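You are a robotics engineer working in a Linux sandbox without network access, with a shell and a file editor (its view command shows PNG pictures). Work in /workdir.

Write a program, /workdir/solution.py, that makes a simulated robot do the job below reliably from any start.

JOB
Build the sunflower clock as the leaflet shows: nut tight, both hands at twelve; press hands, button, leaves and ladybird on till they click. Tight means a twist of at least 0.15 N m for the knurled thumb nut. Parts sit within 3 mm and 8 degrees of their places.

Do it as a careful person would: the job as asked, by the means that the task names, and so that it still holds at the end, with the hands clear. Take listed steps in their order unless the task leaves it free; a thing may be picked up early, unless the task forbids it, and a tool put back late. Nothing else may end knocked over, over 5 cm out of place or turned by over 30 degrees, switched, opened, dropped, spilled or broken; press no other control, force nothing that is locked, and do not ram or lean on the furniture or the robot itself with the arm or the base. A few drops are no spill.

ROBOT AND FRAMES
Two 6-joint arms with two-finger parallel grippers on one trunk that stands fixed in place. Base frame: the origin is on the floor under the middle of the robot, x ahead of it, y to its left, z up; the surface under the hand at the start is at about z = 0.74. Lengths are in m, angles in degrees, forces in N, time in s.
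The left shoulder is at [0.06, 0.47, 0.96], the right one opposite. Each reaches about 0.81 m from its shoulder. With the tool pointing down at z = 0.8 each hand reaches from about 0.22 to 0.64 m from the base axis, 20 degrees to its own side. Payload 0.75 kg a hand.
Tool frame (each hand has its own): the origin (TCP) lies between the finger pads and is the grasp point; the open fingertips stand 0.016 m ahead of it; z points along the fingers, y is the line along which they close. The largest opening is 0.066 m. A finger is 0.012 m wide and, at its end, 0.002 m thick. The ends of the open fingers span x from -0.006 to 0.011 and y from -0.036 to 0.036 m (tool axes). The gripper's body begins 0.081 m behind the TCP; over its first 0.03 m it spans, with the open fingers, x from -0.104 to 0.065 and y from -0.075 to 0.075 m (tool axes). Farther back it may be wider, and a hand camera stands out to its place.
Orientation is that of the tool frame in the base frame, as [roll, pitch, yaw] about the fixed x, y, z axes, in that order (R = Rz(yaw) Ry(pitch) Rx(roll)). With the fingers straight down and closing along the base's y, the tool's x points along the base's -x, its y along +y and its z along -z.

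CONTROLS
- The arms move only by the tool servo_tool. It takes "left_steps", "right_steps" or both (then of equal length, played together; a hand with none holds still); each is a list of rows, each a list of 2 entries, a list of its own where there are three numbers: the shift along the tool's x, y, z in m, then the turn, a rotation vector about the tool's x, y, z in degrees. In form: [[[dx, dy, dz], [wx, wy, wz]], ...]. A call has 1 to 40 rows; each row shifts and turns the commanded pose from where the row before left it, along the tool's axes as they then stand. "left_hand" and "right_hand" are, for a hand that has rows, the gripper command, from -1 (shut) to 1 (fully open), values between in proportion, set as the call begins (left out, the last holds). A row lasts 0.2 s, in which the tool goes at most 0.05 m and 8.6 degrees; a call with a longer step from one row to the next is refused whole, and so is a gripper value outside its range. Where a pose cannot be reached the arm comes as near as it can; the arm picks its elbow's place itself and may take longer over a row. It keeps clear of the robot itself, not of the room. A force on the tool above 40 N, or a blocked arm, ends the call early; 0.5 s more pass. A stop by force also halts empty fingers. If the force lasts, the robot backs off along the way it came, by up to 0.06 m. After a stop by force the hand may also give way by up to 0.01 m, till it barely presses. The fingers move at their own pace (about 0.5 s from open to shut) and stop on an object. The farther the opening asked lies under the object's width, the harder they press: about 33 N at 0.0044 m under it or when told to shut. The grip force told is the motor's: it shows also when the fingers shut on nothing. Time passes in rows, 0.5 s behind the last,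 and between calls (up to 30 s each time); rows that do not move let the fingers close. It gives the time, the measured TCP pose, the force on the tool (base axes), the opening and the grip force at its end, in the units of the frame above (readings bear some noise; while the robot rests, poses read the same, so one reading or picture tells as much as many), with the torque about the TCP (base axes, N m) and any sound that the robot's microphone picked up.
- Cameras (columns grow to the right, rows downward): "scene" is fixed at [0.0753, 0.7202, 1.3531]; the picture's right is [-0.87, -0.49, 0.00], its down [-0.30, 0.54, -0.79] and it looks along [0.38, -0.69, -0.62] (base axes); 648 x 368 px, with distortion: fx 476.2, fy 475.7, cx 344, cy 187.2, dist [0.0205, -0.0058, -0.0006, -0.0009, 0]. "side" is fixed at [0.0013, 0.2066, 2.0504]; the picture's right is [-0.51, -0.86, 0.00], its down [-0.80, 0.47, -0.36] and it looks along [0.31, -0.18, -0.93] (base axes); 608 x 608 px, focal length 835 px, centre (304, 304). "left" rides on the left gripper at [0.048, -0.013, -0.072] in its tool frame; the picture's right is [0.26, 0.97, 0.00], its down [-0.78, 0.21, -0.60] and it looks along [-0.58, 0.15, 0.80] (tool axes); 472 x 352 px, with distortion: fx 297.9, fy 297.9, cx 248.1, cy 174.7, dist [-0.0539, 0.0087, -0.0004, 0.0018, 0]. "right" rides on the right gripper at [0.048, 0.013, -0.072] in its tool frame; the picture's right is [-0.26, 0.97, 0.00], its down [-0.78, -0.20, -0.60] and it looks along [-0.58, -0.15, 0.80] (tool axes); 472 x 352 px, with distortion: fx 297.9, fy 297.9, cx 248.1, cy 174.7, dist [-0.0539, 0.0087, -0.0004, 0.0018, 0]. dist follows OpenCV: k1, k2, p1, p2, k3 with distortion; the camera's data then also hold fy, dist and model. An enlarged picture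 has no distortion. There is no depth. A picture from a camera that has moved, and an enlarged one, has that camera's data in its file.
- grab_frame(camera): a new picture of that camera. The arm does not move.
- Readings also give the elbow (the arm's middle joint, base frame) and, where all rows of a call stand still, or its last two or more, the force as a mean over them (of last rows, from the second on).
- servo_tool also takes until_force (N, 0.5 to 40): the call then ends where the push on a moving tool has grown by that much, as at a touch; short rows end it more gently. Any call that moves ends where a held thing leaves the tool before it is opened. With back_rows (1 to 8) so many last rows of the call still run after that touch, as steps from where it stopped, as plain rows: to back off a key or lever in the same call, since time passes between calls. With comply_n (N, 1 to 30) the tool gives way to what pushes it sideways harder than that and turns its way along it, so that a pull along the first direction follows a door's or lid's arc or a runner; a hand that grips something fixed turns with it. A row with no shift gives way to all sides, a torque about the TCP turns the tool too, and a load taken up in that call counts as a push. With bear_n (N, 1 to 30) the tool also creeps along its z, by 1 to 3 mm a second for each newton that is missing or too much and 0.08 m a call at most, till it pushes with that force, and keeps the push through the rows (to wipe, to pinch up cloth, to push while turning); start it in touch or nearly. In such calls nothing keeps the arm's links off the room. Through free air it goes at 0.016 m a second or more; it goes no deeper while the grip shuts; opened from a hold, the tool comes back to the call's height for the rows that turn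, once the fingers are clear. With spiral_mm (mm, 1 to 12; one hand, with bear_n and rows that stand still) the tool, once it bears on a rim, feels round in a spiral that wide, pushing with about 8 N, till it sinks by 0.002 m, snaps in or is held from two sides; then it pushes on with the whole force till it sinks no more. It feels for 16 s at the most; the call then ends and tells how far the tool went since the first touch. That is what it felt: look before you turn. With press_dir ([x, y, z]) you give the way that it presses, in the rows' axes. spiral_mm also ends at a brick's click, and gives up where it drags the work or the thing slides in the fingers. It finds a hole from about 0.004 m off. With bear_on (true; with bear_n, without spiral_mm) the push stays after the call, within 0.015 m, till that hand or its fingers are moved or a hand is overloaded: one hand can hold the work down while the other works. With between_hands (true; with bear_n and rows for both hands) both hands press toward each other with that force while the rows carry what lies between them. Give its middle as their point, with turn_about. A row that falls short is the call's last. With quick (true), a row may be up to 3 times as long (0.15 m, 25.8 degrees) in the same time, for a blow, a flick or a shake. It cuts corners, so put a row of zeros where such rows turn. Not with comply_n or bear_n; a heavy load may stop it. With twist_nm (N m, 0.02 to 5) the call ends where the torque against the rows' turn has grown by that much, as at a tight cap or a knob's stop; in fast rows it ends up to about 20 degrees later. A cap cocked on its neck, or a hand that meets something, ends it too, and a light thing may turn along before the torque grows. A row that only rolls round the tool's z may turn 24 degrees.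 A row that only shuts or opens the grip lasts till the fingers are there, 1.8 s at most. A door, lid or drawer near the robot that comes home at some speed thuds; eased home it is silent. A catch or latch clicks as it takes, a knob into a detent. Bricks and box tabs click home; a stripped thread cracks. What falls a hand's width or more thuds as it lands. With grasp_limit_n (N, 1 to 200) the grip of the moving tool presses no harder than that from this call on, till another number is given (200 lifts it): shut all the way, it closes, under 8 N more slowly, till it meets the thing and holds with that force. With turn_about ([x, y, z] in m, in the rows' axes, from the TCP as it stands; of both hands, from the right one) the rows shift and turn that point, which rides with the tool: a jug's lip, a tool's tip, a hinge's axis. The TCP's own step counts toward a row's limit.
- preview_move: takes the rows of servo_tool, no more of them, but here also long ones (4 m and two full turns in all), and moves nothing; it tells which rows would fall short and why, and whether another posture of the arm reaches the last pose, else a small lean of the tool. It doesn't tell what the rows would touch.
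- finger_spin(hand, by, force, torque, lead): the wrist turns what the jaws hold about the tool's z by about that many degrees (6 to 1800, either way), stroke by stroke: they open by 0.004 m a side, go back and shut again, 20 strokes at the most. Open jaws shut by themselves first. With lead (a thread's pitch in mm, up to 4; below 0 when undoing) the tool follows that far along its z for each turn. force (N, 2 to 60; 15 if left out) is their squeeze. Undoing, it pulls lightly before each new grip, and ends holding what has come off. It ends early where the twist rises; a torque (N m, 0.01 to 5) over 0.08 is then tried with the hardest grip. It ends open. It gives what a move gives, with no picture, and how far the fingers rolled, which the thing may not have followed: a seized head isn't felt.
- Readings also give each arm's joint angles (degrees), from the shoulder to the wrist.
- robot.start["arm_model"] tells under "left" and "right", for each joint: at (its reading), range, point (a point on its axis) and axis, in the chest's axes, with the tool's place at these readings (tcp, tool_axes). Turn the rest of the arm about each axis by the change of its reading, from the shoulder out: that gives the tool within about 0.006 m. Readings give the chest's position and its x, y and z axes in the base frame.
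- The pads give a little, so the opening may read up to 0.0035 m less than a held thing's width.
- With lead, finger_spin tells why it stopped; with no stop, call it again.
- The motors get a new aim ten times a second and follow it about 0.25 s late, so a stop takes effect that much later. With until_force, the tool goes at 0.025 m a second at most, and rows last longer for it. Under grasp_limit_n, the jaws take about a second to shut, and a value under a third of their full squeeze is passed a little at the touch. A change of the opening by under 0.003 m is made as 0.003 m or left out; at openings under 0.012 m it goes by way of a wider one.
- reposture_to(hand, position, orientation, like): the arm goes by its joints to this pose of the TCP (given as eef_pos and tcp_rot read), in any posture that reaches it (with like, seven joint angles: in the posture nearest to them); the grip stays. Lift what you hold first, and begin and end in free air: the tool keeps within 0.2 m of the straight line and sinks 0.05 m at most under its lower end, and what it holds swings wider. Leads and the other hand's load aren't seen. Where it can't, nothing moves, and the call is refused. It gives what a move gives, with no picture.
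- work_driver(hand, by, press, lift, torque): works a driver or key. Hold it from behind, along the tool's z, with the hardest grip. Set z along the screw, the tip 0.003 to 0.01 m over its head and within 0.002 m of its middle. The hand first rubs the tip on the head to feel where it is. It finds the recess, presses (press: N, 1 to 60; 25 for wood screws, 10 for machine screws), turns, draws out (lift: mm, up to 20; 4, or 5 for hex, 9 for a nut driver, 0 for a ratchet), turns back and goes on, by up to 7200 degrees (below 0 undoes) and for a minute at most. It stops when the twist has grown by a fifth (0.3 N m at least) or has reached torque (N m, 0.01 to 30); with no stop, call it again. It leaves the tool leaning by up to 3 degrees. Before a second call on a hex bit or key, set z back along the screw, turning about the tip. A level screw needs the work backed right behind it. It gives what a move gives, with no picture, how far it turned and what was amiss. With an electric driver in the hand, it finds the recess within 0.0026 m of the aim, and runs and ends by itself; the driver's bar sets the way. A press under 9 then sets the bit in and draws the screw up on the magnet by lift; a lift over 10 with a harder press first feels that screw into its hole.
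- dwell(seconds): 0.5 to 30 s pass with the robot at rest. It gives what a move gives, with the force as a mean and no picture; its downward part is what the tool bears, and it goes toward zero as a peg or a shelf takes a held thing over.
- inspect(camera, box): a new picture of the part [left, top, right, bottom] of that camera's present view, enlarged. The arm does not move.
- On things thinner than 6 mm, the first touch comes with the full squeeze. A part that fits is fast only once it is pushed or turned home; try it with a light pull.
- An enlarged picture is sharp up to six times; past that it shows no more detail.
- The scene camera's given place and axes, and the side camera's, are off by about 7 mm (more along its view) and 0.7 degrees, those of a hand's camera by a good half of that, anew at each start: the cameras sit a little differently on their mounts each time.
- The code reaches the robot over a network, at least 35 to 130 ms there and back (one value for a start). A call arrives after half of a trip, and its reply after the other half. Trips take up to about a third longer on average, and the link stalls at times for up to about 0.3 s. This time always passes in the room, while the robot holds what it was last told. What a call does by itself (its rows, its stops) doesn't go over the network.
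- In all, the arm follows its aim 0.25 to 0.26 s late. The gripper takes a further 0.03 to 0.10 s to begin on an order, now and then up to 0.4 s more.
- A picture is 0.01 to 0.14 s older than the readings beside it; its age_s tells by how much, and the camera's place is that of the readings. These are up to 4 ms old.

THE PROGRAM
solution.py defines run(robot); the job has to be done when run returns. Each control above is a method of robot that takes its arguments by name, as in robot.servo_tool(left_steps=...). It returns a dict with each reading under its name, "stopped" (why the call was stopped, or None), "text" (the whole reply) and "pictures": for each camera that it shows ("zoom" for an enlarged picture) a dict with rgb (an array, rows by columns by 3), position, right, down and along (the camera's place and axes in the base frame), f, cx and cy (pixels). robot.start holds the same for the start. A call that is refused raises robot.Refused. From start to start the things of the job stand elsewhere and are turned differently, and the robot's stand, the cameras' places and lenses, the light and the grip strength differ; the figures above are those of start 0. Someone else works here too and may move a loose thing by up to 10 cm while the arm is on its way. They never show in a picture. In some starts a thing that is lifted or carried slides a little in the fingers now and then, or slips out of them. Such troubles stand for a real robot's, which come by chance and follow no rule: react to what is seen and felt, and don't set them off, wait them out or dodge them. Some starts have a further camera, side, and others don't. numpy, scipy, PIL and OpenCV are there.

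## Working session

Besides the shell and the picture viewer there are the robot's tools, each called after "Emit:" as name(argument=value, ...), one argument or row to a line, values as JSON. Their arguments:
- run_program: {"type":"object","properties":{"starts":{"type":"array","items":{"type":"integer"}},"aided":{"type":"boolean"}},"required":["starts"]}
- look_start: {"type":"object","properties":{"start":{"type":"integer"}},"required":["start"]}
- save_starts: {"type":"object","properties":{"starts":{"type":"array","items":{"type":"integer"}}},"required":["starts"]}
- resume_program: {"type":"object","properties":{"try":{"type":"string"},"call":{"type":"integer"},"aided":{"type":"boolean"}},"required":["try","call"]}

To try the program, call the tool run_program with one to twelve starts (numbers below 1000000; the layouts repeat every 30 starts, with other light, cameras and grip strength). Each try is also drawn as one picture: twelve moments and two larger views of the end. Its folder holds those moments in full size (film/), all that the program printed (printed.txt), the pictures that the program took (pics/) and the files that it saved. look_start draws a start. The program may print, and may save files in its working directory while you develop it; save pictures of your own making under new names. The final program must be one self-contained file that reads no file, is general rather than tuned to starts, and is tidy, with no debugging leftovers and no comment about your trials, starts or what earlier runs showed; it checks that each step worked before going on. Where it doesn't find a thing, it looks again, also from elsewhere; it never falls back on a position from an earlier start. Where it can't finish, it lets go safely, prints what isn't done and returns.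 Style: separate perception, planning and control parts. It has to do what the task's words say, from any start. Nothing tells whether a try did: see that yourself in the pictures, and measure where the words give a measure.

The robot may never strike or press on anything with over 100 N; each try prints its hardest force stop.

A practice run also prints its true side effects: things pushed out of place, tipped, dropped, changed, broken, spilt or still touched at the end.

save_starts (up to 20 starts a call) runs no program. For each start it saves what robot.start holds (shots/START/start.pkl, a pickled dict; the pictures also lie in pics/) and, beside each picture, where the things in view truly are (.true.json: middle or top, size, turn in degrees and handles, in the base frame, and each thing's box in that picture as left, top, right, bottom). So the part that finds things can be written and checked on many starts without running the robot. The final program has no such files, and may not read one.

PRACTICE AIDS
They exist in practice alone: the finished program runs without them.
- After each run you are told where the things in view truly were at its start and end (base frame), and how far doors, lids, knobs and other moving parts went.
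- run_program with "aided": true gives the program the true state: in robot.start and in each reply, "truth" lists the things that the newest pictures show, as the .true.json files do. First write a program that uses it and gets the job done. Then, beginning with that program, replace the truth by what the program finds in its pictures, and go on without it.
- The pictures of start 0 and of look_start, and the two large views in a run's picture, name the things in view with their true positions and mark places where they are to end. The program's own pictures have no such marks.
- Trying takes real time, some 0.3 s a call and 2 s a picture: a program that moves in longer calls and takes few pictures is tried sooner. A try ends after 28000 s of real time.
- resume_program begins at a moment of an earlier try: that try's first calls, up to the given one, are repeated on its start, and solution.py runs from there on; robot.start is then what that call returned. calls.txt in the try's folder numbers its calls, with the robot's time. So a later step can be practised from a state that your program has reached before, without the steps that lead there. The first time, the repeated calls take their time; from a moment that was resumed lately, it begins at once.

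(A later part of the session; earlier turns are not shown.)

```bash
cd /workdir; cat src/20_track* src/22_colour*
```

```text
# =============================================================================
# Perception: fitting shapes to the edges in pictures
# =============================================================================

class Frame:
    """A pose relative to a parent frame. An anchor is a pose that the frame is known to stay near."""

    def __init__(self, local, parent=None):
        self.local, self.parent, self.anchor = local, parent, None

    def world(self):
        return self.local if self.parent is None else self.parent.world() @ self.local

    def chain(self):
        return [self] + (self.parent.chain() if self.parent else [])

    def attach(self, parent):
        """Makes the frame ride on another one, or on none, from where it is."""
        self.local = self.world() if parent is None else inverse(parent.world()) @ self.world()
        self.parent, self.anchor = parent, None


class Body:
    """Solids that ride on a frame."""

    def __init__(self, solids, frame):
        self.solids, self.frame = solids, frame
        self.hull = np.vstack([solid.hull_points() for solid in solids])
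        self.middle = (self.hull.min(0) + self.hull.max(0)) / 2
        self.radius = norm(self.hull - self.middle).max()

    def world_hull(self):
        return apply(self.frame.world(), self.hull)

    def hides(self, points, eye):
        """Which of the world points the body hides from the eye."""
        to_body = inverse(self.frame.world())
        points, eye = apply(to_body, points), apply(to_body, eye)
        near = np.flatnonzero(norm(np.cross(unit(points - eye), self.middle - eye)) < self.radius)
        result = np.zeros(len(points), bool)
        if len(near):
            result[near] = np.any([solid.hides(points[near], eye) for solid in self.solids], axis=0)
        return result


def balance(normals):
    """Weights, summing to one, under which edges of a rare direction count as much as those of a common one."""
    weights = (normals @ np.linalg.inv(normals.T @ normals + 15 * np.eye(2)) * normals).sum(1)
    return weights / max(weights.sum(), 1e-9)


def hidden(points, eye, bodies):
    return np.any([body.hides(points, eye) for body in bodies], axis=0)


class View:
    """An enlarged picture, which has no distortion, and the frame of the camera that took it."""

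    def __init__(self, picture, frame):
        self.rgb = np.asarray(picture['rgb'])
        self.image = cv2.GaussianBlur(self.rgb.astype(np.float32), (0, 0), 0.7)
        self.focal = float(picture['f'])
        self.centre = np.array([picture['cx'], picture['cy']], float) - 0.5
        self.size = np.array(self.rgb.shape[1::-1])
        self.frame = frame
        self.fields = {}

    def eye(self):
        return self.frame.world()[:3, 3]

    def project(self, points):
        local = apply(inverse(self.frame.world()), points)
        return self.centre + self.focal * local[..., :2] / np.maximum(local[..., 2:], 1e-3)

    def inside(self, pixels, margin=0):
        return ((pixels >= margin) & (pixels <= self.size - 1 - margin)).all(-1)

    def scale_at(self, point):
        """Pixels per metre."""
        return self.focal / max(norm(point - self.eye()), 0.03)

    def sample(self, pixels):
        pixels = np.ascontiguousarray(pixels, np.float32)
        return cv2.remap(self.image, pixels[..., 0], pixels[..., 1], cv2.INTER_LINEAR, borderMode=cv2.BORDER_REPLICATE)

    def edge_fields(self, shrink, border):
        """For eight directions, how clearly each pixel of the shrunk picture lies on an edge across that direction."""
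        if (shrink, border) not in self.fields:
            image = cv2.resize(self.image, None, fx=1 / shrink, fy=1 / shrink, interpolation=cv2.INTER_AREA)
            image = cv2.GaussianBlur(image, (0, 0), 0.8)
            dx, dy = (cv2.Sobel(image, cv2.CV_32F, a, 1 - a, scale=1 / 8) for a in (1, 0))
            xx, xy, yy = (dx * dx).sum(2), (dx * dy).sum(2), (dy * dy).sum(2)
            fields = []
            for angle in np.arange(8) * np.pi / 8:
                across = np.cos(angle) ** 2 * xx + np.sin(2 * angle) * xy + np.sin(angle) ** 2 * yy
                field = across / (xx + yy + 1) * np.sqrt(np.maximum(across, 0) / (xx + yy + 150))
                fields.append(np.pad(np.float32(field), border))
            self.fields[shrink, border] = fields
        return self.fields[shrink, border]

    def best_place(self, pixels, normals, reach, zoom, spin):
        """The points as they lie best on edges, when shifted by up to reach pixels, zoomed and spun by up to that much."""
        shrink = max(1.5, round(reach / 18, 1))
        span = int(np.ceil(reach / shrink))
        fields = self.edge_fields(shrink, 2 * span)
        every = max(1, len(pixels) // 120)
        angles, weights = np.arctan2(normals[::every, 1], normals[::every, 0]), balance(normals)[::every]
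        bins = np.round(angles / np.pi * len(fields)).astype(int) % len(fields)
        middle = pixels.mean(0)
        spokes = (pixels - middle) @ [1, 1j]
        pitch = 2.5 * shrink / np.abs(spokes).max()
        grid = np.arange(-span, span + 1) / span
        nearness = 1 - 0.1 * (grid[:, None] ** 2 + grid ** 2)
        trials = []
        for a, b in itertools.product(*(np.linspace(-1, 1, 2 * n + 1) if n else [0] for n in
                                        (min(round(zoom / pitch), 5), min(round(spin / pitch), 5)))):
            moved = spokes * np.exp(a * zoom + 1j * b * spin)
            moved = middle + np.c_[moved.real, moved.imag]
            cells = np.round((moved[::every] + 0.5) / shrink - 0.5).astype(int) + span
            cells = np.clip(cells, 0, np.array(fields[0].shape[::-1]) - 2 * span - 1)
            windows = np.array([fields[k][y:y + 2 * span + 1, x:x + 2 * span + 1] for k, (x, y) in zip(bins, cells)])
            total = nearness * np.tensordot(np.float32(weights), windows, 1)
            y, x = np.unravel_index(total.argmax(), total.shape)
            trials.append((total.max() * (1 - 0.05 * (a * a + b * b)), moved + (np.array([x, y]) - span) * shrink))
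        return max(trials, key=lambda trial: trial[0])[1]


class Outline:
    """The edge points of one body that one view shows, and where the picture has them."""
    SPACING = 4.0
    MIN_CONTRAST = 3.5

    def __init__(self, view, body, hiders):
        self.view, self.body = view, body
        pose, eye = body.frame.world(), view.eye()
        self.scale = view.scale_at(apply(pose, body.middle))
        spacing = max(self.SPACING / self.scale, 0.3 * MM)
        edges = [solid.edges(apply(inverse(pose), eye), spacing) for solid in body.solids]
        points, tangents = (np.vstack(e) for e in zip(*edges))
        world = apply(pose, points)
        self.kept = np.flatnonzero(view.inside(view.project(world), 3))
        self.kept = self.kept[~hidden(world[self.kept], eye, hiders)]
        self.points, self.tangents = points[self.kept], tangents[self.kept]
        self.targets = self.normals = self.found = None

    def projected(self):
        pose = self.body.frame.world()
        pixels = self.view.project(apply(pose, self.points))
        ways = unit(self.view.project(apply(pose, self.points + 1e-4 * self.tangents)) - pixels)
        return pixels, ways[:, ::-1] * [1, -1]

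    def search(self, reach):
        """Looks along each normal, so many pixels far, for the nearest clear edge that runs the right way."""
        pixels, self.normals = self.projected()
        offsets = np.arange(-np.ceil(reach) - 2, np.ceil(reach) + 2.1, 0.5)
        lines = pixels[:, None] + offsets[None, :, None] * self.normals[:, None]
        sideways = 1.2 * (self.normals[:, ::-1] * [1, -1])[:, None]
        left, middle, right = (self.view.sample(lines + k * sideways) for k in (-1, 0, 1))
        profile = (left + middle + right) / 3
        across = norm(profile[:, 4:] - profile[:, :-4]) / 2
        lengthwise = norm(right - left)[:, 2:-2] / 2.4
        offsets = offsets[2:-2]
        before, peak, after = across[:, :-2], across[:, 1:-1], across[:, 2:]
        good = (peak >= before) & (peak > after) & (peak > self.MIN_CONTRAST) & (lengthwise[:, 1:-1] < 0.6 * peak + 1)
        merit = good * np.sqrt(np.minimum(peak, 30)) * np.exp(-(offsets[1:-1] / reach) ** 2)
        rows, best = np.arange(len(pixels)), merit.argmax(1)
        before, peak, after = before[rows, best], peak[rows, best], after[rows, best]
        offset = offsets[1:-1][best] + 0.25 * (before - after) / np.minimum(before - 2 * peak + after, -1e-6)
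        self.found = merit[rows, best] > 0
        self.targets = pixels + np.where(self.found, offset, 0)[:, None] * self.normals

    def residuals(self):
        pixels = self.view.project(apply(self.body.frame.world(), self.points))
        return ((self.targets - pixels) * self.normals).sum(1)

    def jacobians(self, free):
        """For each free frame, how far a step of it moves the points along their normals, in pixels."""
        camera = self.view.frame.world()
        world = apply(self.body.frame.world(), self.points)
        local = apply(inverse(camera), world)
        depth = local[:, 2:]
        pull = np.c_[self.normals, -(self.normals * local[:, :2]).sum(1, keepdims=True) / depth]
        pull = pull * self.view.focal / depth @ camera[:3, :3].T
        on_body, on_camera = self.body.frame.chain(), self.view.frame.chain()
        for frame in on_body + on_camera:
            sign = (frame in on_body) - (frame in on_camera)
            if sign and frame in free:
                pose = frame.world()
                yield frame, sign * np.c_[pull @ pose[:3, :3], np.cross(world - pose[:3, 3], pull) @ pose[:3, :3]]

    def noise(self):
        """How far off, in pixels, a rightly matched point may lie."""
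        return np.hypot(0.5, 0.05 * MM * self.scale)

    def matches(self):
        return self.found & (np.abs(self.residuals()) < 2 * self.noise())


class Fit:
    """Moves free frames until the edges of the tracked bodies lie on those in the views.

    The bodies come in groups that keep together. Each free frame has a slack: how far it may be from its anchor, or
    else from where it was, in mm and degrees along its own axes.
    """

    def __init__(self, views, groups, hiders, slack):
        self.views, self.groups, self.hiders = views, groups, hiders
        self.before = {frame: frame.local for frame in slack}
        self.priors = {frame: frame.local if frame.anchor is None else frame.anchor for frame in slack}
        self.slots = {frame: slice(6 * k, 6 * k + 6) for k, frame in enumerate(slack)}
        self.stiffness = np.concatenate([np.repeat([MM, DEG], 3) * slack[frame] for frame in slack]) ** -2.0
        self.outlines = []

    def visible(self, views, bodies):
        outlines = [Outline(view, body, self.hiders) for view in views for body in bodies]
        return [outline for outline in outlines if len(outline.points) >= 6]

    def catch(self, reach, spin=4 * DEG):
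        """Brings each group within a few pixels of where the views show it, from that far off."""
        caught, farthest = [], 0
        for view, group in itertools.product(self.views, self.groups):
            outlines = self.visible([view], group)
            if sum(len(outline.points) for outline in outlines) < 20:
                continue
            pixels, normals = (np.vstack(values) for values in zip(*(outline.projected() for outline in outlines)))
            reach_pixels = reach * outlines[0].scale
            targets = view.best_place(pixels, normals, reach_pixels, reach_pixels / view.focal, spin)
            farthest = max(farthest, norm(targets - pixels).max())
            for outline in outlines:
                count = len(outline.points)
                outline.normals, outline.found = outline.projected()[1], np.ones(count, bool)
                outline.targets, targets = targets[:count], targets[count:]
            caught += outlines
        for softness in np.geomspace(farthest + 3, 3, 5):
            self.step(caught, softness)
        return self

    def refine(self, reaches=(10, 6, 3, 2)):
        """Searches for the edges, so many pixels far in each round, and closes in on them."""
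        for reach in reaches:
            self.outlines = self.visible(self.views, sum(self.groups, []))
            for outline in self.outlines:
                outline.search(max(reach, 3 * outline.noise()))
            for softness in (reach / 2, reach / 3, reach / 4):
                self.step(self.outlines, softness)
        return self

    def solve(self, reach, spin=4 * DEG, starts=()):
        """Tries from where things are expected, then from other starts, till every view bears every group out.

        A start gives other poses to some frames. The best try stays.
        """
        tries = []
        plan = [({}, 0, 0.62), *((start, 0, 0.62) for start in starts), ({}, reach, 0.5), ({}, 2 * reach, 0)]
        for start, far, enough in plan:
            self.place({**self.before, **start})
            if far:
                self.catch(far, spin)
            self.refine((9, 6, 3, 2))
            shares = self.shares() or [0]
            poses = {frame: frame.local for frame in self.before}
            tries.append((np.mean(shares) - 0.02 * bool(tries), min(shares), poses, self.outlines))
            _, worst, poses, outlines = max(tries, key=lambda attempt: attempt[0])
            if worst >= enough:
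                break
        self.place(poses)
        self.outlines = outlines
        return self

    def step(self, outlines, softness):
        """One robust Gauss-Newton step."""
        normal = np.diag(self.stiffness)
        gradient = -self.stiffness * np.concatenate([step_between(p, frame.local) for frame, p in self.priors.items()])
        for outline in outlines:
            residuals = outline.residuals()
            spread = max(outline.noise(), softness)
            weights = outline.found / (1 + (residuals / (1.5 * spread)) ** 2) ** 2 / (2 * min(spread, 3)) ** 2
            rows = np.zeros((len(residuals), len(gradient)))
            for frame, block in outline.jacobians(self.slots):
                rows[:, self.slots[frame]] = block
            normal += rows.T @ (rows * weights[:, None])
            gradient += rows.T @ (weights * residuals)
        step = np.linalg.solve(normal, gradient)
        for frame, slot in self.slots.items():
            frame.local = nudge(frame.local, step[slot])

    def support(self, group, view):
        """The share of the group's edge points that the view bears out, and their number."""
        outlines = [outline for outline in self.outlines if outline.body in group and outline.view is view]
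        if not outlines:
            return 0.0, 0
        matches = np.concatenate([outline.matches() for outline in outlines])
        return matches @ balance(np.vstack([outline.normals for outline in outlines])), len(matches)

    def shares(self):
        supports = [self.support(group, view) for view, group in itertools.product(self.views, self.groups)]
        return [share for share, count in supports if count >= 30]

    def agreement(self, group):
        """How well the views bear the group out; little where they hardly show it."""
        shares, counts = np.array([self.support(group, view) for view in self.views]).T
        weights = np.minimum(counts, 100)
        return shares @ weights / max(weights.sum(), 20)

    def keep(self, least=0.5):
        """Whether the pictures bear out every group; if not, the frames go back to where they were."""
        kept = (all(self.agreement(group) >= least for group in self.groups)
                and all(share >= 0.6 * least for share in self.shares()))
        if not kept:
            self.place(self.before)
        return kept

    @staticmethod
    def place(poses):
        for frame, pose in poses.items():
            frame.local = pose


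# =============================================================================
# Perception: spotting parts by their colour
# =============================================================================

# Colours as multiples of the table's red, green and blue, which takes out the light and the camera's cast.
COLOURS = {
    'table': [(1, 1, 1), (0.6, 0.6, 0.6)],
    'dark': [(0.15, 0.15, 0.15)],
    'white': [(1.6, 1.75, 1.9)],
    'green': [(0.4, 0.88, 0.69)],
    'orange': [(1.48, 0.95, 0.47)],
    'yellow': [(1.47, 1.34, 0.45)],
    'brown': [(0.69, 0.55, 0.47), (0.45, 0.33, 0.3)],
    'ochre': [(1.14, 1.03, 0.66), (1.55, 1.55, 1.02)],
    'red': [(1.14, 0.4, 0.47)],
    'blue': [(0.34, 0.56, 1.38)],
    'slate': [(0.5, 0.7, 1.0)],
}
PLAIN = ('table', 'dark', 'white')

CELL = 1.5 * MM
MAP_CORNER, MAP_SHAPE = np.array([0.1, -0.5]), (760, 440)


def cells_of(points):
    """Rows and columns on the map of the table."""
    cells = np.clip(np.round((points[..., :2] - MAP_CORNER) / CELL).astype(int), 0, np.array(MAP_SHAPE[::-1]) - 1)
    return cells[..., 1], cells[..., 0]


def look_up(table_map, points):
    return table_map[cells_of(points)]


def disc_mask(radius):
    return cv2.getStructuringElement(cv2.MORPH_ELLIPSE, (2 * round(radius / CELL) + 1,) * 2)


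def colour_features(rgb):
    red, green, blue = np.moveaxis(np.log(np.asarray(rgb, np.float32) + 0.05), -1, 0)
    return np.stack([red - green, blue - green, 0.3 * green], -1)


def table_colour(view):
    """The commonest light colour that the view has where the kit lies."""
    points = [(x, y, TABLE_Z) for x in np.arange(0.28, 0.55, 0.01) for y in np.arange(-0.2, 0.35, 0.01)]
    pixels = view.project(np.array(points))
    colours = view.sample(pixels[view.inside(pixels)][None])[0]
    colours = colours[colours.min(1) > 50]
    features = colour_features(colours / 128)
    alike = norm(features[:, None] - features) < 0.06
    return np.median(colours[alike[alike.sum(1).argmax()]], axis=0)


class ColourView:
    """A view with a colour's name for each pixel."""

    def __init__(self, view, table):
        self.view = view
        names, samples = zip(*[(name, sample) for name in COLOURS for sample in COLOURS[name]])
        features = colour_features(view.image / table)
        self.names = np.array(names)
        self.labels = np.argmin([((features - f) ** 2).sum(-1) for f in colour_features(samples)], axis=0)

    def mask(self, colours):
        return np.isin(self.names, colours)[self.labels].astype(np.uint8)

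    def from_above(self, mask, height):
        """The mask on the map of the table, for things of that height."""
        to_camera = inverse(self.view.frame.world())
        plane = to_camera[:3] @ np.array([[CELL, 0, MAP_CORNER[0]], [0, CELL, MAP_CORNER[1]],
                                          [0, 0, TABLE_Z + height], [0, 0, 1]])
        lens = np.array([[self.view.focal, 0, self.view.centre[0]], [0, self.view.focal, self.view.centre[1]], [0, 0, 1]])
        top = cv2.warpPerspective(mask * np.float32(1), lens @ plane, MAP_SHAPE[::-1],
                                  flags=cv2.INTER_LINEAR | cv2.WARP_INVERSE_MAP)
        rows, columns = np.ogrid[:MAP_SHAPE[0], :MAP_SHAPE[1]]
        depth = plane[2, 0] * columns + plane[2, 1] * rows + plane[2, 2]
        return ((top > 0.5) & (depth > 0) & (depth < 0.65)).astype(np.uint8)

    def candidates(self, kind):
        """Poses on the table where the part's colour has about its shape, the best first."""
        top = self.from_above(self.mask(kind.colours), 0.8 * kind.solids[0].top)
        stencils = stencils_of(kind)
        reach = len(stencils[0][1]) // 2
        area = (stencils[0][1] > 0).sum()
        count, _, boxes, _ = cv2.connectedComponentsWithStats(cv2.dilate(top, disc_mask(CELL)))
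        padded = np.pad(np.float32(top), 2 * reach)
        found = []
        for left, upper, width, height, size in boxes[1:]:
            if size > 0.45 * area:
                margin = reach // 3
                window = padded[upper + reach - margin:upper + height + 3 * reach + margin,
                                left + reach - margin:left + width + 3 * reach + margin]
                peaks = [(*cv2.minMaxLoc(cv2.matchTemplate(window, stencil, cv2.TM_CCORR))[1::2], yaw)
                         for yaw, stencil in stencils]
                merit, cell, yaw = max(peaks)
                place = MAP_CORNER + (np.add(cell, (left, upper)) - margin) * CELL
                found.append((merit, flat_pose(*place, TABLE_Z, yaw)))
        paper = cv2.blur(np.float32(self.from_above(self.mask(['white']), 0)), (35, 35))
        return [pose for merit, pose in sorted(found, key=lambda item: -item[0])
                if merit > 0.35 and look_up(paper, pose[:3, 3]) < 0.35]

    def share(self, body, colours, hiders):
        """How much of the body's visible top has one of the colours."""
        points = apply(body.frame.world(), body.kind.skin)
        pixels = self.view.project(points)
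        shown = self.view.inside(pixels) & ~hidden(points, self.view.eye(), hiders)
        columns, rows = np.round(pixels[shown]).astype(int).T
        return self.mask(colours)[rows, columns].sum() / max(shown.sum(), 1)


@functools.lru_cache(maxsize=None)
def stencils_of(kind):
    """For some turns of the part, weights that count for its footprint and against what lies round it."""
    reach = int((norm(kind.skin[:, :2]).max() + 10 * MM) / CELL)
    grid = np.dstack([*np.meshgrid(*[np.arange(-reach, reach + 1) * CELL] * 2), np.full((2 * reach + 1,) * 2, MM)])
    period = 30 if len(kind.lookalikes) > 1 else kind.period
    stencils = []
    for yaw in np.arange(0, max(period, 1), min(10, max(period, 1) / 6 if period else 10)) * DEG:
        points = apply(flat_pose(0, 0, 0, -yaw), grid)
        inside = np.any([solid.contains(points) for solid in kind.solids], axis=0).astype(np.uint8)
        around = cv2.dilate(inside, disc_mask(8 * MM)) - cv2.dilate(inside, disc_mask(2 * MM))
        stencils.append((yaw, np.float32(inside / inside.sum() - around / around.sum())))
    return stencils
```

```bash
cd /workdir; cat src/25_scene*
```

```text
# =============================================================================
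# Perception: what is where
# =============================================================================

class Part(Body):
    """A part of the kit. Its frame rides on nothing while it lies loose, else on a hand or on the stalk."""
    NOWHERE = pose_of((0, 0, -1))

    def __init__(self, kind):
        super().__init__(kind.solids, Frame(self.NOWHERE))
        self.kind = kind
        self.certainty = 0.0

    @property
    def pose(self):
        return self.frame.world()

    @property
    def loose(self):
        return self.frame.parent is None

    @property
    def seated(self):
        return self.frame.anchor is not None

    def forget(self):
        self.frame.attach(None)
        self.frame.local, self.certainty = self.NOWHERE, 0.0

    def lay_flat(self):
        self.frame.attach(None)
        self.frame.local = flat_pose(*self.pose[:2, 3], TABLE_Z, yaw_of(self.pose))

    def on_post(self, height):
        """Its pose on the stalk at that height, if it is centred and level."""
        return flat_pose(*self.kind.seat_pose()[:2, 3], height, yaw_of(self.frame.local))


@dataclass
class Sighting:
    """Where a hand saw a part that lay on the table."""
    arm: object
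    joints: np.ndarray
    part: Part
    relative: np.ndarray    # the part's pose in the tool's frame
    certainty: float

    def pose(self, bias):
        return self.arm.kinematics.pose(self.joints + bias) @ self.relative

    def place(self):
        """The pose on the table that lies on the line of sight."""
        pose = self.pose(self.arm.bias)
        eye = apply(pose @ inverse(self.relative), self.arm.camera.local[:3, 3])
        point = eye + (pose[:3, 3] - eye) * (TABLE_Z - eye[2]) / (pose[2, 3] - eye[2])
        return flat_pose(*point[:2], TABLE_Z, yaw_of(pose))


def joint_biases(arms, sightings):
    """How far each joint's reading is off, so that all sightings of a part have it flat on the table, at one place."""
    parts = list(dict.fromkeys(sighting.part for sighting in sightings))
    noise = np.r_[1.5, 1.5, 1, 0.5, 0.5, 0.3] * np.repeat([MM, DEG], 3)

    def residuals(values):
        biases, places = dict(zip(arms, values[:12].reshape(2, 6))), dict(zip(parts, values[12:].reshape(-1, 3)))
        misses = []
        for sighting in sightings:
            pose, (x, y, yaw) = sighting.pose(biases[sighting.arm]), places[sighting.part]
            misses.append(np.r_[pose[:3, 3] - (x, y, TABLE_Z), pose[:2, 2], wrap(yaw_of(pose) - yaw, 30 * DEG)] / noise)
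        return np.r_[np.ravel(misses), values[:12] / np.radians(np.tile([2, 1, 2, 3, 3, 4], 2))]

    values = np.r_[arms[0].bias, arms[1].bias, np.ravel([(*p.pose[:2, 3], yaw_of(p.pose)) for p in parts])]
    for loss in ('soft_l1', 'cauchy'):
        values = least_squares(residuals, values, loss=loss, f_scale=1.5, x_scale=0.01, max_nfev=15).x
    return values[:12].reshape(2, 6)


def surroundings(parts, margin):
    hull = np.vstack([part.world_hull() for part in parts])
    return np.vstack([hull + margin * heading(angle) for angle in np.arange(4) * np.pi / 2])


def lying(shift, turn_by):
    """The slack of a thing that lies flat."""
    return [shift, shift, 1e-3, 1e-3, 1e-3, turn_by]


def floating(shift, turn_by):
    return [shift] * 3 + [turn_by] * 3


TOOL_SLACK = floating(1.5, 0.4)
SEAT_SLACK = [0.3, 0.3, 0.1, 0.1, 0.1, 1]


class Scene:
    """The parts and the other things on the table, as the hands' cameras show them."""

    def __init__(self, arms):
        self.arms = arms
        self.parts = {kind: Part(kind) for kind in KIT}
        self.stalk = self.parts[STALK]
        self.table_colours = {}
        self.sightings, self.glances = [], []
        self.biases_known = False
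        self.strangers = np.zeros((0, 2))

    def known(self):
        return [part for part in self.parts.values() if part.certainty]

    def hiders(self):
        return [*self.known(), *(body for arm in self.arms for body in arm.bodies)]

    def riding(self, frame):
        return [part for part in self.parts.values() if part.frame.parent is frame]

    def group(self, part):
        """The part and what is seated on it."""
        return [part, *(rider for rider in self.riding(part.frame) if rider.seated)]

    def colour_view(self, arm, view):
        if arm not in self.table_colours:
            self.table_colours[arm] = table_colour(view)
        return ColourView(view, self.table_colours[arm])

    def calibrate(self, arm, slack):
        """Finds how the camera sits on the hand from where it sees the fingers."""
        fingers = list(arm.fingers.values())
        view = arm.picture()
        fit = Fit([view], [fingers], self.hiders(), {arm.camera: floating(slack, 0.1 * slack)})
        if slack > 1:
            fit.catch(0.012, 0).refine((20, 12, 8))
        return fit.refine((5, 3, 2)).keep(0.75)

    # -- finding things -----------------------------------------------------------------------------------------------

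    def forget_loose(self):
        self.sightings, self.glances = [], []
        for part in self.parts.values():
            if part.loose:
                part.forget()

    def spot(self, arm):
        """Looks for the loose parts in what the hand's camera shows now, and keeps the likeliest place of each."""
        colours = self.colour_view(arm, arm.picture())
        self.glances.append((arm, arm.joints, colours))
        for part in sorted(self.parts.values(), key=lambda part: -part.radius):
            look = CLOCK if self.riding(part.frame) else part.kind
            for pose in colours.candidates(look)[:3] if part.loose else ():
                wanted = self.is_landmark(part) and norm(pose[:3, 3] - part.pose[:3, 3]) < 0.05
                if (wanted or part.certainty < 0.85) and not self.taken(pose[:3, 3], part):
                    self.examine(arm, part, pose, look.colours)

    def is_landmark(self, part):
        """Whether sightings of the part are to tell the joints' biases."""
        return part.radius > 0.05 and not self.biases_known

    def taken(self, point, asker):
        """Whether a surely known part covers that point of the table."""
        return any(norm(apply(part.pose, part.kind.skin)[:, :2] - point[:2]).min() < 6 * MM for part in self.known()
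                   if part.certainty > 0.75 and self.stalk not in (part, asker) and part is not asker)

    def examine(self, arm, part, pose, colours):
        """Takes the part to lie near that pose, if an enlarged picture bears that out better than its last place."""
        before, group = part.frame.local, self.group(part)
        part.frame.local = pose
        view = arm.picture(surroundings(group, 0.015))
        hiders = [*{*self.hiders(), *group}]
        slack = {part.frame: [10, 10, 6, 3, 3, 10] if self.is_landmark(part) else [10, 10, 1, 0.2, 0.2, 10]}
        Fit([view], [group], hiders, slack).catch(0.012 * min(len(group), 2)).refine((14, 10, 6, 4))
        trials, found = [], part.pose
        for other in (np.eye(4), *(part.kind.lookalikes if len(group) == 1 else RING.lookalikes)):
            part.frame.local = found @ other
            fit = Fit([view], [group], hiders, {part.frame: lying(3, 3)}).refine((6, 3))
            trials.append((fit.agreement(group), part.pose))
        part.frame.local = max(trials, key=lambda trial: trial[0])[1]
        fit = Fit([view], [group], hiders, slack).refine((4, 2))
        shown = fit.support(group, view)[1] / max(sum(len(Outline(view, body, group).points) for body in group), 1)
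        colour = self.colour_view(arm, view).share(part, colours, hiders)
        certainty = fit.agreement(group) * min(1, 0.3 + shown) * min(1, 0.4 + colour)
        relative, part.frame.local = inverse(arm.pose) @ part.pose, before
        if certainty > 0.5:
            self.add(Sighting(arm, arm.joints, part, relative, certainty))

    def add(self, sighting):
        """Places each part by its best sighting, with the joints' biases that fit the landmarks best."""
        self.sightings.append(sighting)
        self.place_sighted()
        sure = [seen for seen in self.sightings if self.is_landmark(seen.part) and seen.certainty > 0.7
                and norm(seen.place()[:3, 3] - seen.part.pose[:3, 3]) < 0.05]
        if any(seen is sighting for seen in sure):
            for arm, bias in zip(self.arms, joint_biases(self.arms, sure)):
                arm.reset(bias)
            self.place_sighted()

    def place_sighted(self):
        for sighting in sorted(self.sightings, key=lambda sighting: sighting.certainty):
            sighting.part.frame.local, sighting.part.certainty = sighting.place(), sighting.certainty

    def map_strangers(self):
        """Notes where coloured things stand that are no part of the kit."""
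        vivid, bare = np.zeros(MAP_SHAPE, bool), np.zeros(MAP_SHAPE, bool)
        while self.glances:
            arm, joints, colours = self.glances.pop()
            colours.view.frame = Frame(arm.kinematics.pose(joints + arm.bias) @ arm.camera.local)
            mask = 1 - colours.mask(PLAIN)
            _, blobs = cv2.connectedComponents(mask)
            pixels = colours.view.project(np.vstack([apply(p.pose, p.kind.skin) for p in self.known()]))
            columns, rows = np.round(pixels[colours.view.inside(pixels)]).astype(int).T
            mask[np.isin(blobs, blobs[rows, columns])] = 0
            vivid |= cv2.morphologyEx(colours.from_above(mask, 0), cv2.MORPH_OPEN, disc_mask(5 * MM)) > 0
            bare |= cv2.erode(colours.from_above(colours.mask(['table']), 0), disc_mask(8 * MM)) > 0
        self.strangers = MAP_CORNER + np.argwhere((vivid & ~bare)[::3, ::3])[:, ::-1] * 3 * CELL

    # -- measuring things that are about where they are expected ------------------------------------------------------

    def sight(self, arm, part, doubt, slack=None):
        """Measures a resting part, which may be that far off, and the hand's pose with it."""
        if part.frame.parent is self.stalk.frame:
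            return self.sight(arm, self.stalk, doubt) and self.find_on_post([arm], part)
        group = self.group(part)
        view = arm.picture(surroundings(group, doubt + 5 * MM))
        slacks = {part.frame: slack or lying(doubt / MM, 3), arm.tool: TOOL_SLACK}
        return Fit([view], [group], self.hiders(), slacks).solve(doubt, 8 * DEG).keep(0.5 if len(group) == 1 else 0.45)

    def sight_held(self, arm, part, doubt):
        """Measures how a part sits in the hand."""
        group = self.group(part)
        view = arm.picture(surroundings(group, doubt + 3 * MM))
        slack = {part.frame: floating(doubt / MM, 1.5 * doubt / MM)}
        return Fit([view], [group], self.hiders(), slack).solve(doubt, 8 * DEG).keep()

    def watch(self, arms, part, slack, guesses=()):
        """Measures a part against the clock, from the hand that handles it and maybe from the side.

        Returns the hands whose pictures bear the result out.
        """
        if self.stalk.loose:
            self.stalk.lay_flat()
        clock = [built for built in self.group(self.stalk) if built is not part]
        post = self.stalk.pose @ part.kind.seat_pose()
        around = apply(post, np.c_[circle(0.032, 8), np.zeros(8)])
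        near = [point + offset for point in (post[:3, 3], part.pose[:3, 3]) for offset in (-0.015 * UP, 0.02 * UP)]
        crops = np.vstack([around, around - 0.02 * UP, surroundings([part], 3 * MM)]), np.vstack([around, near])
        views = {arm: arm.picture(crop) for arm, crop in zip(arms, crops)}
        slacks = {**{built.frame: SEAT_SLACK for built in clock}, **{arm.tool: TOOL_SLACK for arm in arms},
                  self.stalk.frame: [1, 1, 0.2, 0.3, 0.3, 0.7], part.frame: slack}
        starts = [{part.frame: guess} for guess in guesses]
        for witnesses in dict.fromkeys([tuple(arms), *zip(arms)]):
            fit = Fit([views[arm] for arm in witnesses], [[part], clock], self.hiders(), slacks)
            if fit.solve(5 * MM, starts=starts).keep(0.45):
                return witnesses
        return ()

    def find_on_post(self, arms, part):
        """Measures a part that is left on its post, where it rests on its seat or is caught above that."""
        last, anchor = part.frame.local, part.frame.anchor
        part.frame.local = part.frame.anchor = part.on_post(part.kind.rest * MM)
        guesses = [last, *(part.on_post(gate * MM) for gate in part.kind.gates[1:])]
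        witnesses = self.watch(arms, part, [0.5, 0.5, 10, 3, 3, 3], guesses)
        part.frame.anchor = anchor
        if not witnesses:
            part.frame.local = last
        return witnesses
```

```bash
cd /workdir; cat src/30_kin* src/35_plan*
```

```text
# =============================================================================
# Planning: the arm's kinematics
# =============================================================================

class Kinematics:
    """One arm's six joints, from the model that the robot gives."""
    WEIGHTS = np.repeat([1.0, 0.15], 3)
    LEAST_BEND = 18 * DEG

    def __init__(self, model, chest):
        real = self.real = [k for k, axis in enumerate(model['axis']) if any(axis)]
        self.zero = np.radians(model['at'])[real]
        self.limits = np.radians(model['range'])[real].T
        self.points = apply(chest, np.array(model['point'])[real])
        self.axes = unit(np.array(model['axis'])[real]) @ chest[:3, :3].T
        self.tool = chest @ pose_of(model['tcp'], nearest_rotation(np.array(model['tool_axes']).T))
        self.shoulder, elbow, wrist = self.points[[1, 2, 4]]
        links = np.array([elbow - self.shoulder, wrist - elbow, self.tool[:3, 3] - wrist])
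        self.lengths = norm(links)
        self.bearing = bearing_of(wrist - self.shoulder)
        self.slopes = np.arctan2(links[:, 2], links @ heading(self.bearing))
        self.limits[0, 2] = self.zero[2] + self.slopes[1] - self.slopes[0] + self.LEAST_BEND

    def forward(self, joints):
        """The tool's pose and its Jacobian in base axes."""
        pose, points, axes = np.eye(4), [], []
        for point, axis, angle in zip(self.points, self.axes, joints - self.zero):
            points.append(apply(pose, point))
            axes.append(pose[:3, :3] @ axis)
            rotation = turn(axis * angle)
            pose = pose @ pose_of(point - rotation @ point, rotation)
        pose, axes = pose @ self.tool, np.array(axes)
        return pose, np.vstack([np.cross(axes, pose[:3, 3] - points).T, axes.T])

    def pose(self, joints):
        return self.forward(joints)[0]

    def correction(self, joints, target, damping=1e-4, movable=True):
        """A step of the joints toward the target that stays small where the wrist is stretched, and the error."""
        pose, jacobian = self.forward(joints)
        error = self.WEIGHTS * np.r_[target[:3, 3] - pose[:3, 3], turn_vector(target[:3, :3] @ pose[:3, :3].T)]
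        jacobian = self.WEIGHTS[:, None] * jacobian * movable
        return np.linalg.solve(jacobian.T @ jacobian + damping * np.eye(6), jacobian.T @ error), norm(error)

    def solve(self, target, joints, limits=(-np.inf, np.inf)):
        """The joints near the given ones, and within the limits, that come closest to the target."""
        joints = np.clip(joints, *limits)
        for _ in range(15):
            step, miss = self.correction(joints, target)
            if miss < 0.02 * MM:
                break
            blocked = np.where(step > 0, joints >= limits[1], joints <= limits[0])
            if blocked.any():
                step, _ = self.correction(joints, target, movable=~blocked)
            joints = np.clip(joints + step * min(1, 0.5 / max(np.abs(step).max(), 1e-9)), *limits)
        return joints

    def rough_posture(self, target):
        """The joints, with the elbow up and the forearm unrolled, that put the wrist where the target needs it."""
        away = target[:3, 3] - self.lengths[2] * target[:3, 2] - self.shoulder
        bearing, rise = bearing_of(away), np.arctan2(away[2], np.hypot(*away[:2]))
        bend = np.arccos(min(norm(away) / self.lengths[:2].sum(), 1))
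        slopes = [rise + bend, rise - bend, np.arctan2(target[2, 2], target[:3, 2] @ heading(bearing))]
        joints = self.zero.copy()
        joints[0] += np.sign(self.axes[0, 2]) * wrap(bearing - self.bearing)
        joints[[1, 2, 4]] -= np.diff(np.r_[0, slopes - self.slopes])
        roll = yaw_of(target @ HANGING) - yaw_of(self.tool @ HANGING) - bearing + self.bearing
        joints[3], joints[5] = 0, wrap(joints[5] + np.sign(self.axes[5, 2]) * roll)
        return joints

    def leeway(self, joints):
        """How far the joints stay from their limits, as an angle at the shoulder."""
        return (np.minimum(joints - self.limits[0], self.limits[1] - joints) * [1, 1, 0.5, 1, 1, 0.5]).min()


# =============================================================================
# Planning: grips, places and ways
# =============================================================================

@dataclass
class Move:
    """One arm takes a part and sets it down at the goal, a pose on the table or on the stalk."""
    cost: float
    arm: object
    pinch: Pinch
    hold: np.ndarray        # the tool's pose in the part's frame
    goal: np.ndarray = None


def hold_of(pinch, tilt):
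    """The tool's pose in the part's frame; a tilt leans the camera's side down, which lengthens the reach."""
    over = flat_pose(*np.array([pinch.x, pinch.y, pinch.z]) * MM, pinch.bearing * DEG)
    lean = pose_of(np.sin(tilt * DEG) * np.array([-4, 0, 5]) * MM, turn((0, tilt * DEG, 0)))
    return over @ lean @ HANGING @ pose_of(-FINGERTIPS)


def opening_for(pinch):
    return (pinch.width + (11 if pinch.width > 45 else 18)) * MM


def footprint(kind, pose):
    return apply(pose, kind.rim)


def bulk(pose):
    """Points spread over the body and the wrist of a hand at that pose."""
    body = itertools.product(np.linspace(-104, 66, 6), np.linspace(-75, 75, 5), (-81, -130))
    return apply(pose, np.array([*body, *box_corners((-40, 40), (-40, 40), (-40, -170, -210))]) * MM)


def clock_footprint(pose, waiting=LADYBIRD):
    """The table that the clock covers by the time that the waiting part is built in."""
    spread = [kind for kind in (RING, LEAVES) if kind is RING or STEPS.index(kind) < STEPS.index(waiting)]
    return np.vstack([footprint(STALK, pose)] + [footprint(kind, pose @ kind.seat_pose()) for kind in spread])


def room_map(point_sets):
    """For each cell of the table, how far it is from the nearest of the points."""
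    free = np.ones(MAP_SHAPE, np.uint8)
    for points in point_sets:
        free[cells_of(points)] = 0
    return cv2.distanceTransform(free, cv2.DIST_L2, 5) * CELL


def shortfall(value, wanted, step):
    return (np.maximum(wanted - value, 0) / step) ** 2


def cheapest(moves):
    return min((move for move in moves if np.isfinite(move.cost)), key=lambda move: move.cost, default=None)


class Planner:
    """Chooses where the clock is built, which hand takes a part and how, and where parts wait.

    It only uses the table within the outline of where the kit lay at first, and takes a leaning card to stand
    right behind that.
    """
    FINGERS = {side: (finger_shape(side), finger_root(side)) for side in (-1, 1)}
    EASY_REACH, FAR_REACH = 0.54, 0.57
    STRANGER_HEIGHTS = (0.02, 0.04, 0.06)
    CLOCK_MARGIN = 16 * MM
    DECK_FRONT, DECK_TOP = 0.165, 0.88

    def __init__(self, scene):
        self.scene, self.arms = scene, scene.arms
        points = np.vstack([footprint(part.kind, part.pose)[:, :2] for part in scene.known()])
        self.area = ConvexHull(points).equations
        ys = np.arange(-0.45, 0.6, 0.015)
        far = self.area[self.area[:, 0] > 0.7]
        xs = (-(np.outer(ys, far[:, 1]) + far[:, 2]) / far[:, 0]).min(1).clip(0.55, points[:, 0].max()) + 0.025
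        self.card = np.vstack([np.c_[xs + 0.5 * h, ys, np.full(len(ys), TABLE_Z + h)] for h in np.arange(0, 0.27, 0.02)])
        self.stem_side = 1 if scene.parts[LEAVES].pose[1, 3] >= 0 else -1
        self.site = scene.stalk.pose

    # -- what a pose costs ------------------------------------------------------------------------------------------

    def obstacles(self, without=None, riders=False):
        """Points on all that stands about but one part, and but what rides on that unless asked for."""
        strangers = self.scene.strangers
        columns = [np.c_[strangers, np.full(len(strangers), TABLE_Z + h)] for h in self.STRANGER_HEIGHTS]
        left_out = [without, *(self.scene.riding(without.frame) if without and not riders else ())]
        parts = [footprint(part.kind, part.pose) for part in self.scene.known() if part not in left_out]
        return np.vstack([self.card, *columns, *parts])

    def clearance(self, pose, opening, obstacles):
        """How far the hand at that pose stays from the obstacles, and its body from the table and the robot's deck."""
        points = apply(inverse(pose), obstacles[norm(obstacles - pose[:3, 3]) < 0.2])
        gaps = [apply(pose, block.corners)[:, 2] - TABLE_Z + 5 * MM for block in (PALM, CAMERA_HOUSING)]
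        gaps += [block.distance(points) for block in (PALM, CAMERA_HOUSING)]
        corners = np.vstack([apply(pose, PALM.corners), pose[:3, 3] - [0.045, 0, 0]])
        gaps.append(np.maximum(corners[:, 0] - self.DECK_FRONT, corners[:, 2] - self.DECK_TOP))
        for side, blocks in self.FINGERS.items():
            gaps += [block.distance(points - [0, side * opening / 2, 0]) for block in blocks]
        return np.concatenate(gaps).min()

    @staticmethod
    def strain(arm, pose):
        """Grows as the arm nears the end of its reach or has to roll its forearm."""
        joints = arm.kinematics.rough_posture(pose) - arm.bias * [0, 1, 1, 0, 0, 0]
        leeway = arm.kinematics.leeway(joints)
        sideways = abs(pose[:3, 2] @ heading(bearing_of(pose[:3, 3] - arm.kinematics.shoulder) + np.pi / 2))
        roll = np.arctan2(sideways, abs(np.sin(joints[4])) + 0.1)
        if leeway < -1 * DEG or roll > 55 * DEG:
            return np.inf
        return shortfall(leeway, 15 * DEG, 6 * DEG) + shortfall(leeway, 5 * DEG, 2 * DEG) + (roll / (40 * DEG)) ** 2

    def cost(self, arm, pose, opening, obstacles):
        strain = self.strain(arm, pose)
        if np.isinf(strain):
            return strain
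        clearance = self.clearance(pose, opening, obstacles)
        return strain + shortfall(clearance, 14 * MM, 8 * MM) + shortfall(clearance, 3 * MM, 2 * MM)

    def grips(self, part, tilts):
        """The ways to take the part, the best first."""
        obstacles, moves = self.obstacles(part, riders=True), []
        probes = footprint(part.kind, part.pose)[::len(part.kind.rim) // 12]
        hiders = [other for other in self.scene.known() if other not in self.scene.group(part)]
        for arm, pinch, tilt in itertools.product(self.arms, part.kind.pinches, tilts):
            hold = hold_of(pinch, tilt)
            cost = self.cost(arm, part.pose @ hold, opening_for(pinch), obstacles) + (tilt / 25) ** 2 + pinch.cost
            if np.isfinite(cost):
                unseen = hidden(probes, apply(part.pose @ hold, arm.camera.local[:3, 3]), hiders).mean()
                moves.append(Move(cost + 4 * unseen, arm, pinch, hold))
        return sorted(moves, key=lambda move: move.cost)

    def transfer(self, part, goals, tilts):
        """The best way to bring the part to one of the goals with a single grip."""
        obstacles, grips, moves = self.obstacles(part), self.grips(part, tilts), []
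        for arm in self.arms:
            for grip in [grip for grip in grips if grip.arm is arm][:1 if part.kind.period == 0 else None]:
                moves += [replace(grip, goal=goal, cost=grip.cost + self.cost(
                    arm, goal @ grip.hold, grip.pinch.width * MM + 6 * MM, obstacles)) for goal in goals]
        return cheapest(moves)

    def mounting(self, part):
        """The best way to take the part and put it on the stalk."""
        seat = self.scene.stalk.pose @ part.kind.seat_pose()
        goals = [seat @ flat_pose(0, 0, 0, angle * DEG) for angle in range(0, 360, part.kind.period or 15)]
        return self.transfer(part, goals, (0, 12, 22) if part.kind in (RING, DIAL) else (0,))

    # -- places on the table ----------------------------------------------------------------------------------------

    def overhang(self, points):
        return (points[..., :2] @ self.area[:, :2].T + self.area[:, 2]).max((-1, -2))

    def waiting(self):
        return [part for part in self.scene.known() if part.loose and part is not self.scene.stalk]

    @staticmethod
    def gap(part, points):
        return look_up(room_map([points]), footprint(part.kind, part.pose)).min()

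    def awkwardness(self, pose):
        """Small where both hands reach straight down on the shaft, and the hand on the leaves' side along the stem."""
        reach = max(self.reaches(pose, NUT).values())
        stem = self.stem_side * wrap(yaw_of(pose) - np.pi / 2)
        stem_end = apply(pose, (0, STEM_END.y * MM, 0))
        return (shortfall(-reach, -0.53, 0.02) + (wrap(stem - 103 * DEG) / (7 * DEG)) ** 2
                + shortfall(stem_end[0], 0.28, 0.01))

    def reaches(self, site, kind):
        """How far each arm has to reach for the part's place on a clock that lies there."""
        seat = apply(site, np.array(kind.seat or (0, 0, 0)) * MM)
        return {arm: norm((seat - arm.kinematics.shoulder)[:2]) for arm in self.arms}

    def stalk_is_handy(self, kind):
        """Whether the stalk lies well for that step. After the nut, one hand's reach is enough."""
        if STEPS.index(kind) > STEPS.index(NUT):
            return min(self.reaches(self.scene.stalk.pose, kind).values()) < self.FAR_REACH
        return self.awkwardness(self.scene.stalk.pose) < 5

    def choose_site(self):
        """Where the stalk is to lie: handy, and with few parts in the way."""
        rooms = {part: room_map([footprint(part.kind, part.pose)]) for part in self.waiting()}
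        strangers = room_map([self.scene.strangers])

        def cost(pose):
            moved = sum(1 + (part.radius / 0.05) ** 2 for part, room in rooms.items()
                        if look_up(room, clock_footprint(pose, part.kind)).min() < self.CLOCK_MARGIN)
            return (self.awkwardness(pose) + moved + shortfall(-self.overhang(footprint(STALK, pose)), -5 * MM, 7 * MM)
                    + shortfall(look_up(strangers, clock_footprint(pose)).min(), 0.03, 5 * MM))

        sites = [flat_pose(x, y, TABLE_Z, self.stem_side * stem * DEG + np.pi / 2) for x in np.arange(0.28, 0.395, 0.01)
                 for y in np.arange(-0.05, 0.055, 0.01) for stem in (98, 103, 108)]
        self.site = min((site for site in sites if self.awkwardness(site) < 1.5), key=cost)

    def builders(self, kind):
        """The arms that reach the part's place on the clock."""
        reaches = self.reaches(self.site, kind)
        return [arm for arm in self.arms if reaches[arm] < max(min(reaches.values()), self.FAR_REACH) + MM]

    def parking(self, part, reserved=(), may_displace=False):
        """The best way to set the part down at a free place, from which it can be built in or is nearer to that."""
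        kind, others = part.kind, [other for other in self.scene.known() if other not in self.scene.group(part)]
        small = [other for other in others if may_displace and other.radius < 0.04 and other.loose]
        kept = [footprint(other.kind, other.pose) for other in others if other not in small]
        room = room_map([*kept, self.scene.strangers, *reserved])
        if kind is not STALK:
            room = np.minimum(room, room_map([clock_footprint(self.site, kind)]) - self.CLOCK_MARGIN + 5 * MM)
        small_rooms = [room_map([footprint(other.kind, other.pose)]) for other in small]
        places = np.array([(x, y, TABLE_Z) for x in np.arange(0.2, 0.65, 0.012) for y in np.arange(-0.35, 0.5, 0.012)])
        places = places[self.overhang(places[:, None]) < 0]
        outline = kind.rim[::max(1, len(kind.rim) // 150)]
        pinches = np.array([(pinch.x, pinch.y, 0) for pinch in kind.pinches]) * MM
        wanted = 0.012 if part.radius > 0.05 else 0.028
        grips, obstacles, moves = self.grips(part, (0, 15, 25, 33, 40, 46, 52)), self.obstacles(part), []
        for arm in self.arms:
            shoulder = arm.kinematics.shoulder
            for grip in [grip for grip in grips if grip.arm is arm][:5]:
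                for spin in (0,) if kind.period == 0 else (0, -25, 25):
                    yaws = (yaw_of(part.pose) + spin * DEG + np.arctan2(*(places - shoulder).T[1::-1])
                            - bearing_of(part.pose[:3, 3] - shoulder))
                    turns = Rotation.from_rotvec(np.outer(yaws, UP)).as_matrix()
                    points, fingertips, wrists = (places[:, None] + np.einsum('nij,kj->nki', turns, local) for local in (
                        outline, pinches, [grip.hold[:3, 3] - arm.kinematics.lengths[2] * grip.hold[:3, 2]]))
                    reach = np.min([norm((fingertips - builder.kinematics.shoulder)[..., :2]).min(1)
                                    for builder in self.builders(kind)], axis=0)
                    gap = look_up(room, points).min(1)
                    costs = (np.maximum(reach - self.EASY_REACH, 0) / 0.01 + shortfall(gap, wanted, 8 * MM)
                             + np.where(gap < 6 * MM, np.inf, 0) + shortfall(-self.overhang(points), 0, 6 * MM)
                             + sum(2.0 * (look_up(other, points).min(1) < wanted) for other in small_rooms)
                             + norm(places - part.pose[:3, 3]) / 0.1)
                    stretch = norm(wrists[:, 0] - shoulder)
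                    ranks = costs + shortfall(-stretch, -0.55, 0.015) + shortfall(stretch, 0.3, 0.03)
                    for best in np.argsort(ranks)[:4]:
                        goal = pose_of(places[best], turns[best])
                        cost = self.cost(arm, goal @ grip.hold, opening_for(grip.pinch), obstacles)
                        moves.append(replace(grip, goal=goal, cost=grip.cost + costs[best] + cost))
        return cheapest(moves)

    # -- ways -------------------------------------------------------------------------------------------------------

    def way(self, arm, goal, load=None):
        """Joint angles that go up, across and down to the goal, as low as is clear of everything."""
        obstacles = np.vstack([self.obstacles(load), *(bulk(other.pose) for other in self.arms if other is not arm)])
        carried = load and Block(apply(load.frame.local, load.hull) / MM)
        low_points = np.vstack([FINGERTIPS[None]] + ([carried.corners] if load else []))

        def raised(pose, height):
            return shifted(pose, UP * max(0, TABLE_Z + height - apply(pose, low_points)[:, 2].min()))

        def clearance(joints):
            pose = arm.true_pose(joints)
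            gap = self.clearance(pose, arm.gap, obstacles)
            return min(gap, carried.distance(apply(inverse(pose), obstacles)).min()) if load else gap

        options = []
        for height, timing in itertools.product((0.045, 0.075, 0.135) if load else (0.135,), (1, 0.35, 3)):
            rise, above = arm.line(raised(arm.pose, height)), raised(goal, height)
            first, last = rise[-1], arm.joints_for(above)
            across = []
            for share in np.linspace(0, 1, int(np.abs((last - first) / [1, 1, 2, 3, 3, 3]).max() / (4 * DEG)) + 2)[1:]:
                joints = first + (last - first) * np.r_[[share] * 5, share ** timing]
                pose = arm.true_pose(joints)
                level = (1 - share) * arm.true_pose(first)[2, 3] + share * above[2, 3]
                across.append(arm.joints_for(shifted(pose, UP * (level - pose[2, 3])), joints))
            gap = min(clearance(joints) for joints in across)
            options.append((min(gap, 15 * MM), -len(options), rise + across + arm.line(goal, across[-1])))
            if gap >= 15 * MM:
                break
        return max(options)[2]

    def lookout(self, arm, target, busy):
        """A pose from which the camera sees the target from the side, clear of the other hand at its busy poses."""
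        obstacles = np.vstack([self.obstacles(), *map(bulk, busy)])
        hiders = [body for body in self.scene.hiders() if body not in arm.bodies]
        probes = target + np.c_[circle(0.012, 8), np.zeros(8)]
        options = []
        for swing, distance, dip in itertools.product(range(-45, 46, 15), (0.29, 0.32, 0.35), (20, 28)):
            toward = heading(bearing_of(arm.kinematics.shoulder - target) + swing * DEG)
            rotation = turn(UP * bearing_of(toward)) @ turn((0, 20 * DEG, 0)) @ HANGING[:3, :3]
            camera = target + distance * (np.cos(dip * DEG) * toward + np.sin(dip * DEG) * UP)
            pose = pose_of(camera - rotation @ (arm.camera.local[:3, 3] * [1, 0, 1]), rotation)
            cramped = shortfall(self.clearance(pose, FULL_OPENING, obstacles), 30 * MM, 10 * MM)
            options.append(Move(self.strain(arm, pose) + cramped + 3 * hidden(probes, camera, hiders).mean()
                                + (swing / 45) ** 2 + (distance - 0.29) / 0.05 + (dip - 20) / 8, arm, None, None, pose))
        return cheapest(options).goal

    @staticmethod
    def viewpoint(arm, x, y, z, inward=0, tilt=-10):
        """A pose that faces ahead or so many degrees inward, with y counted toward the arm's own side."""
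        side = np.sign(arm.kinematics.shoulder[1])
        return flat_pose(x, side * y, z, np.pi - side * inward * DEG) @ pose_of(rotation=turn((0, tilt * DEG, 0))) @ HANGING
```

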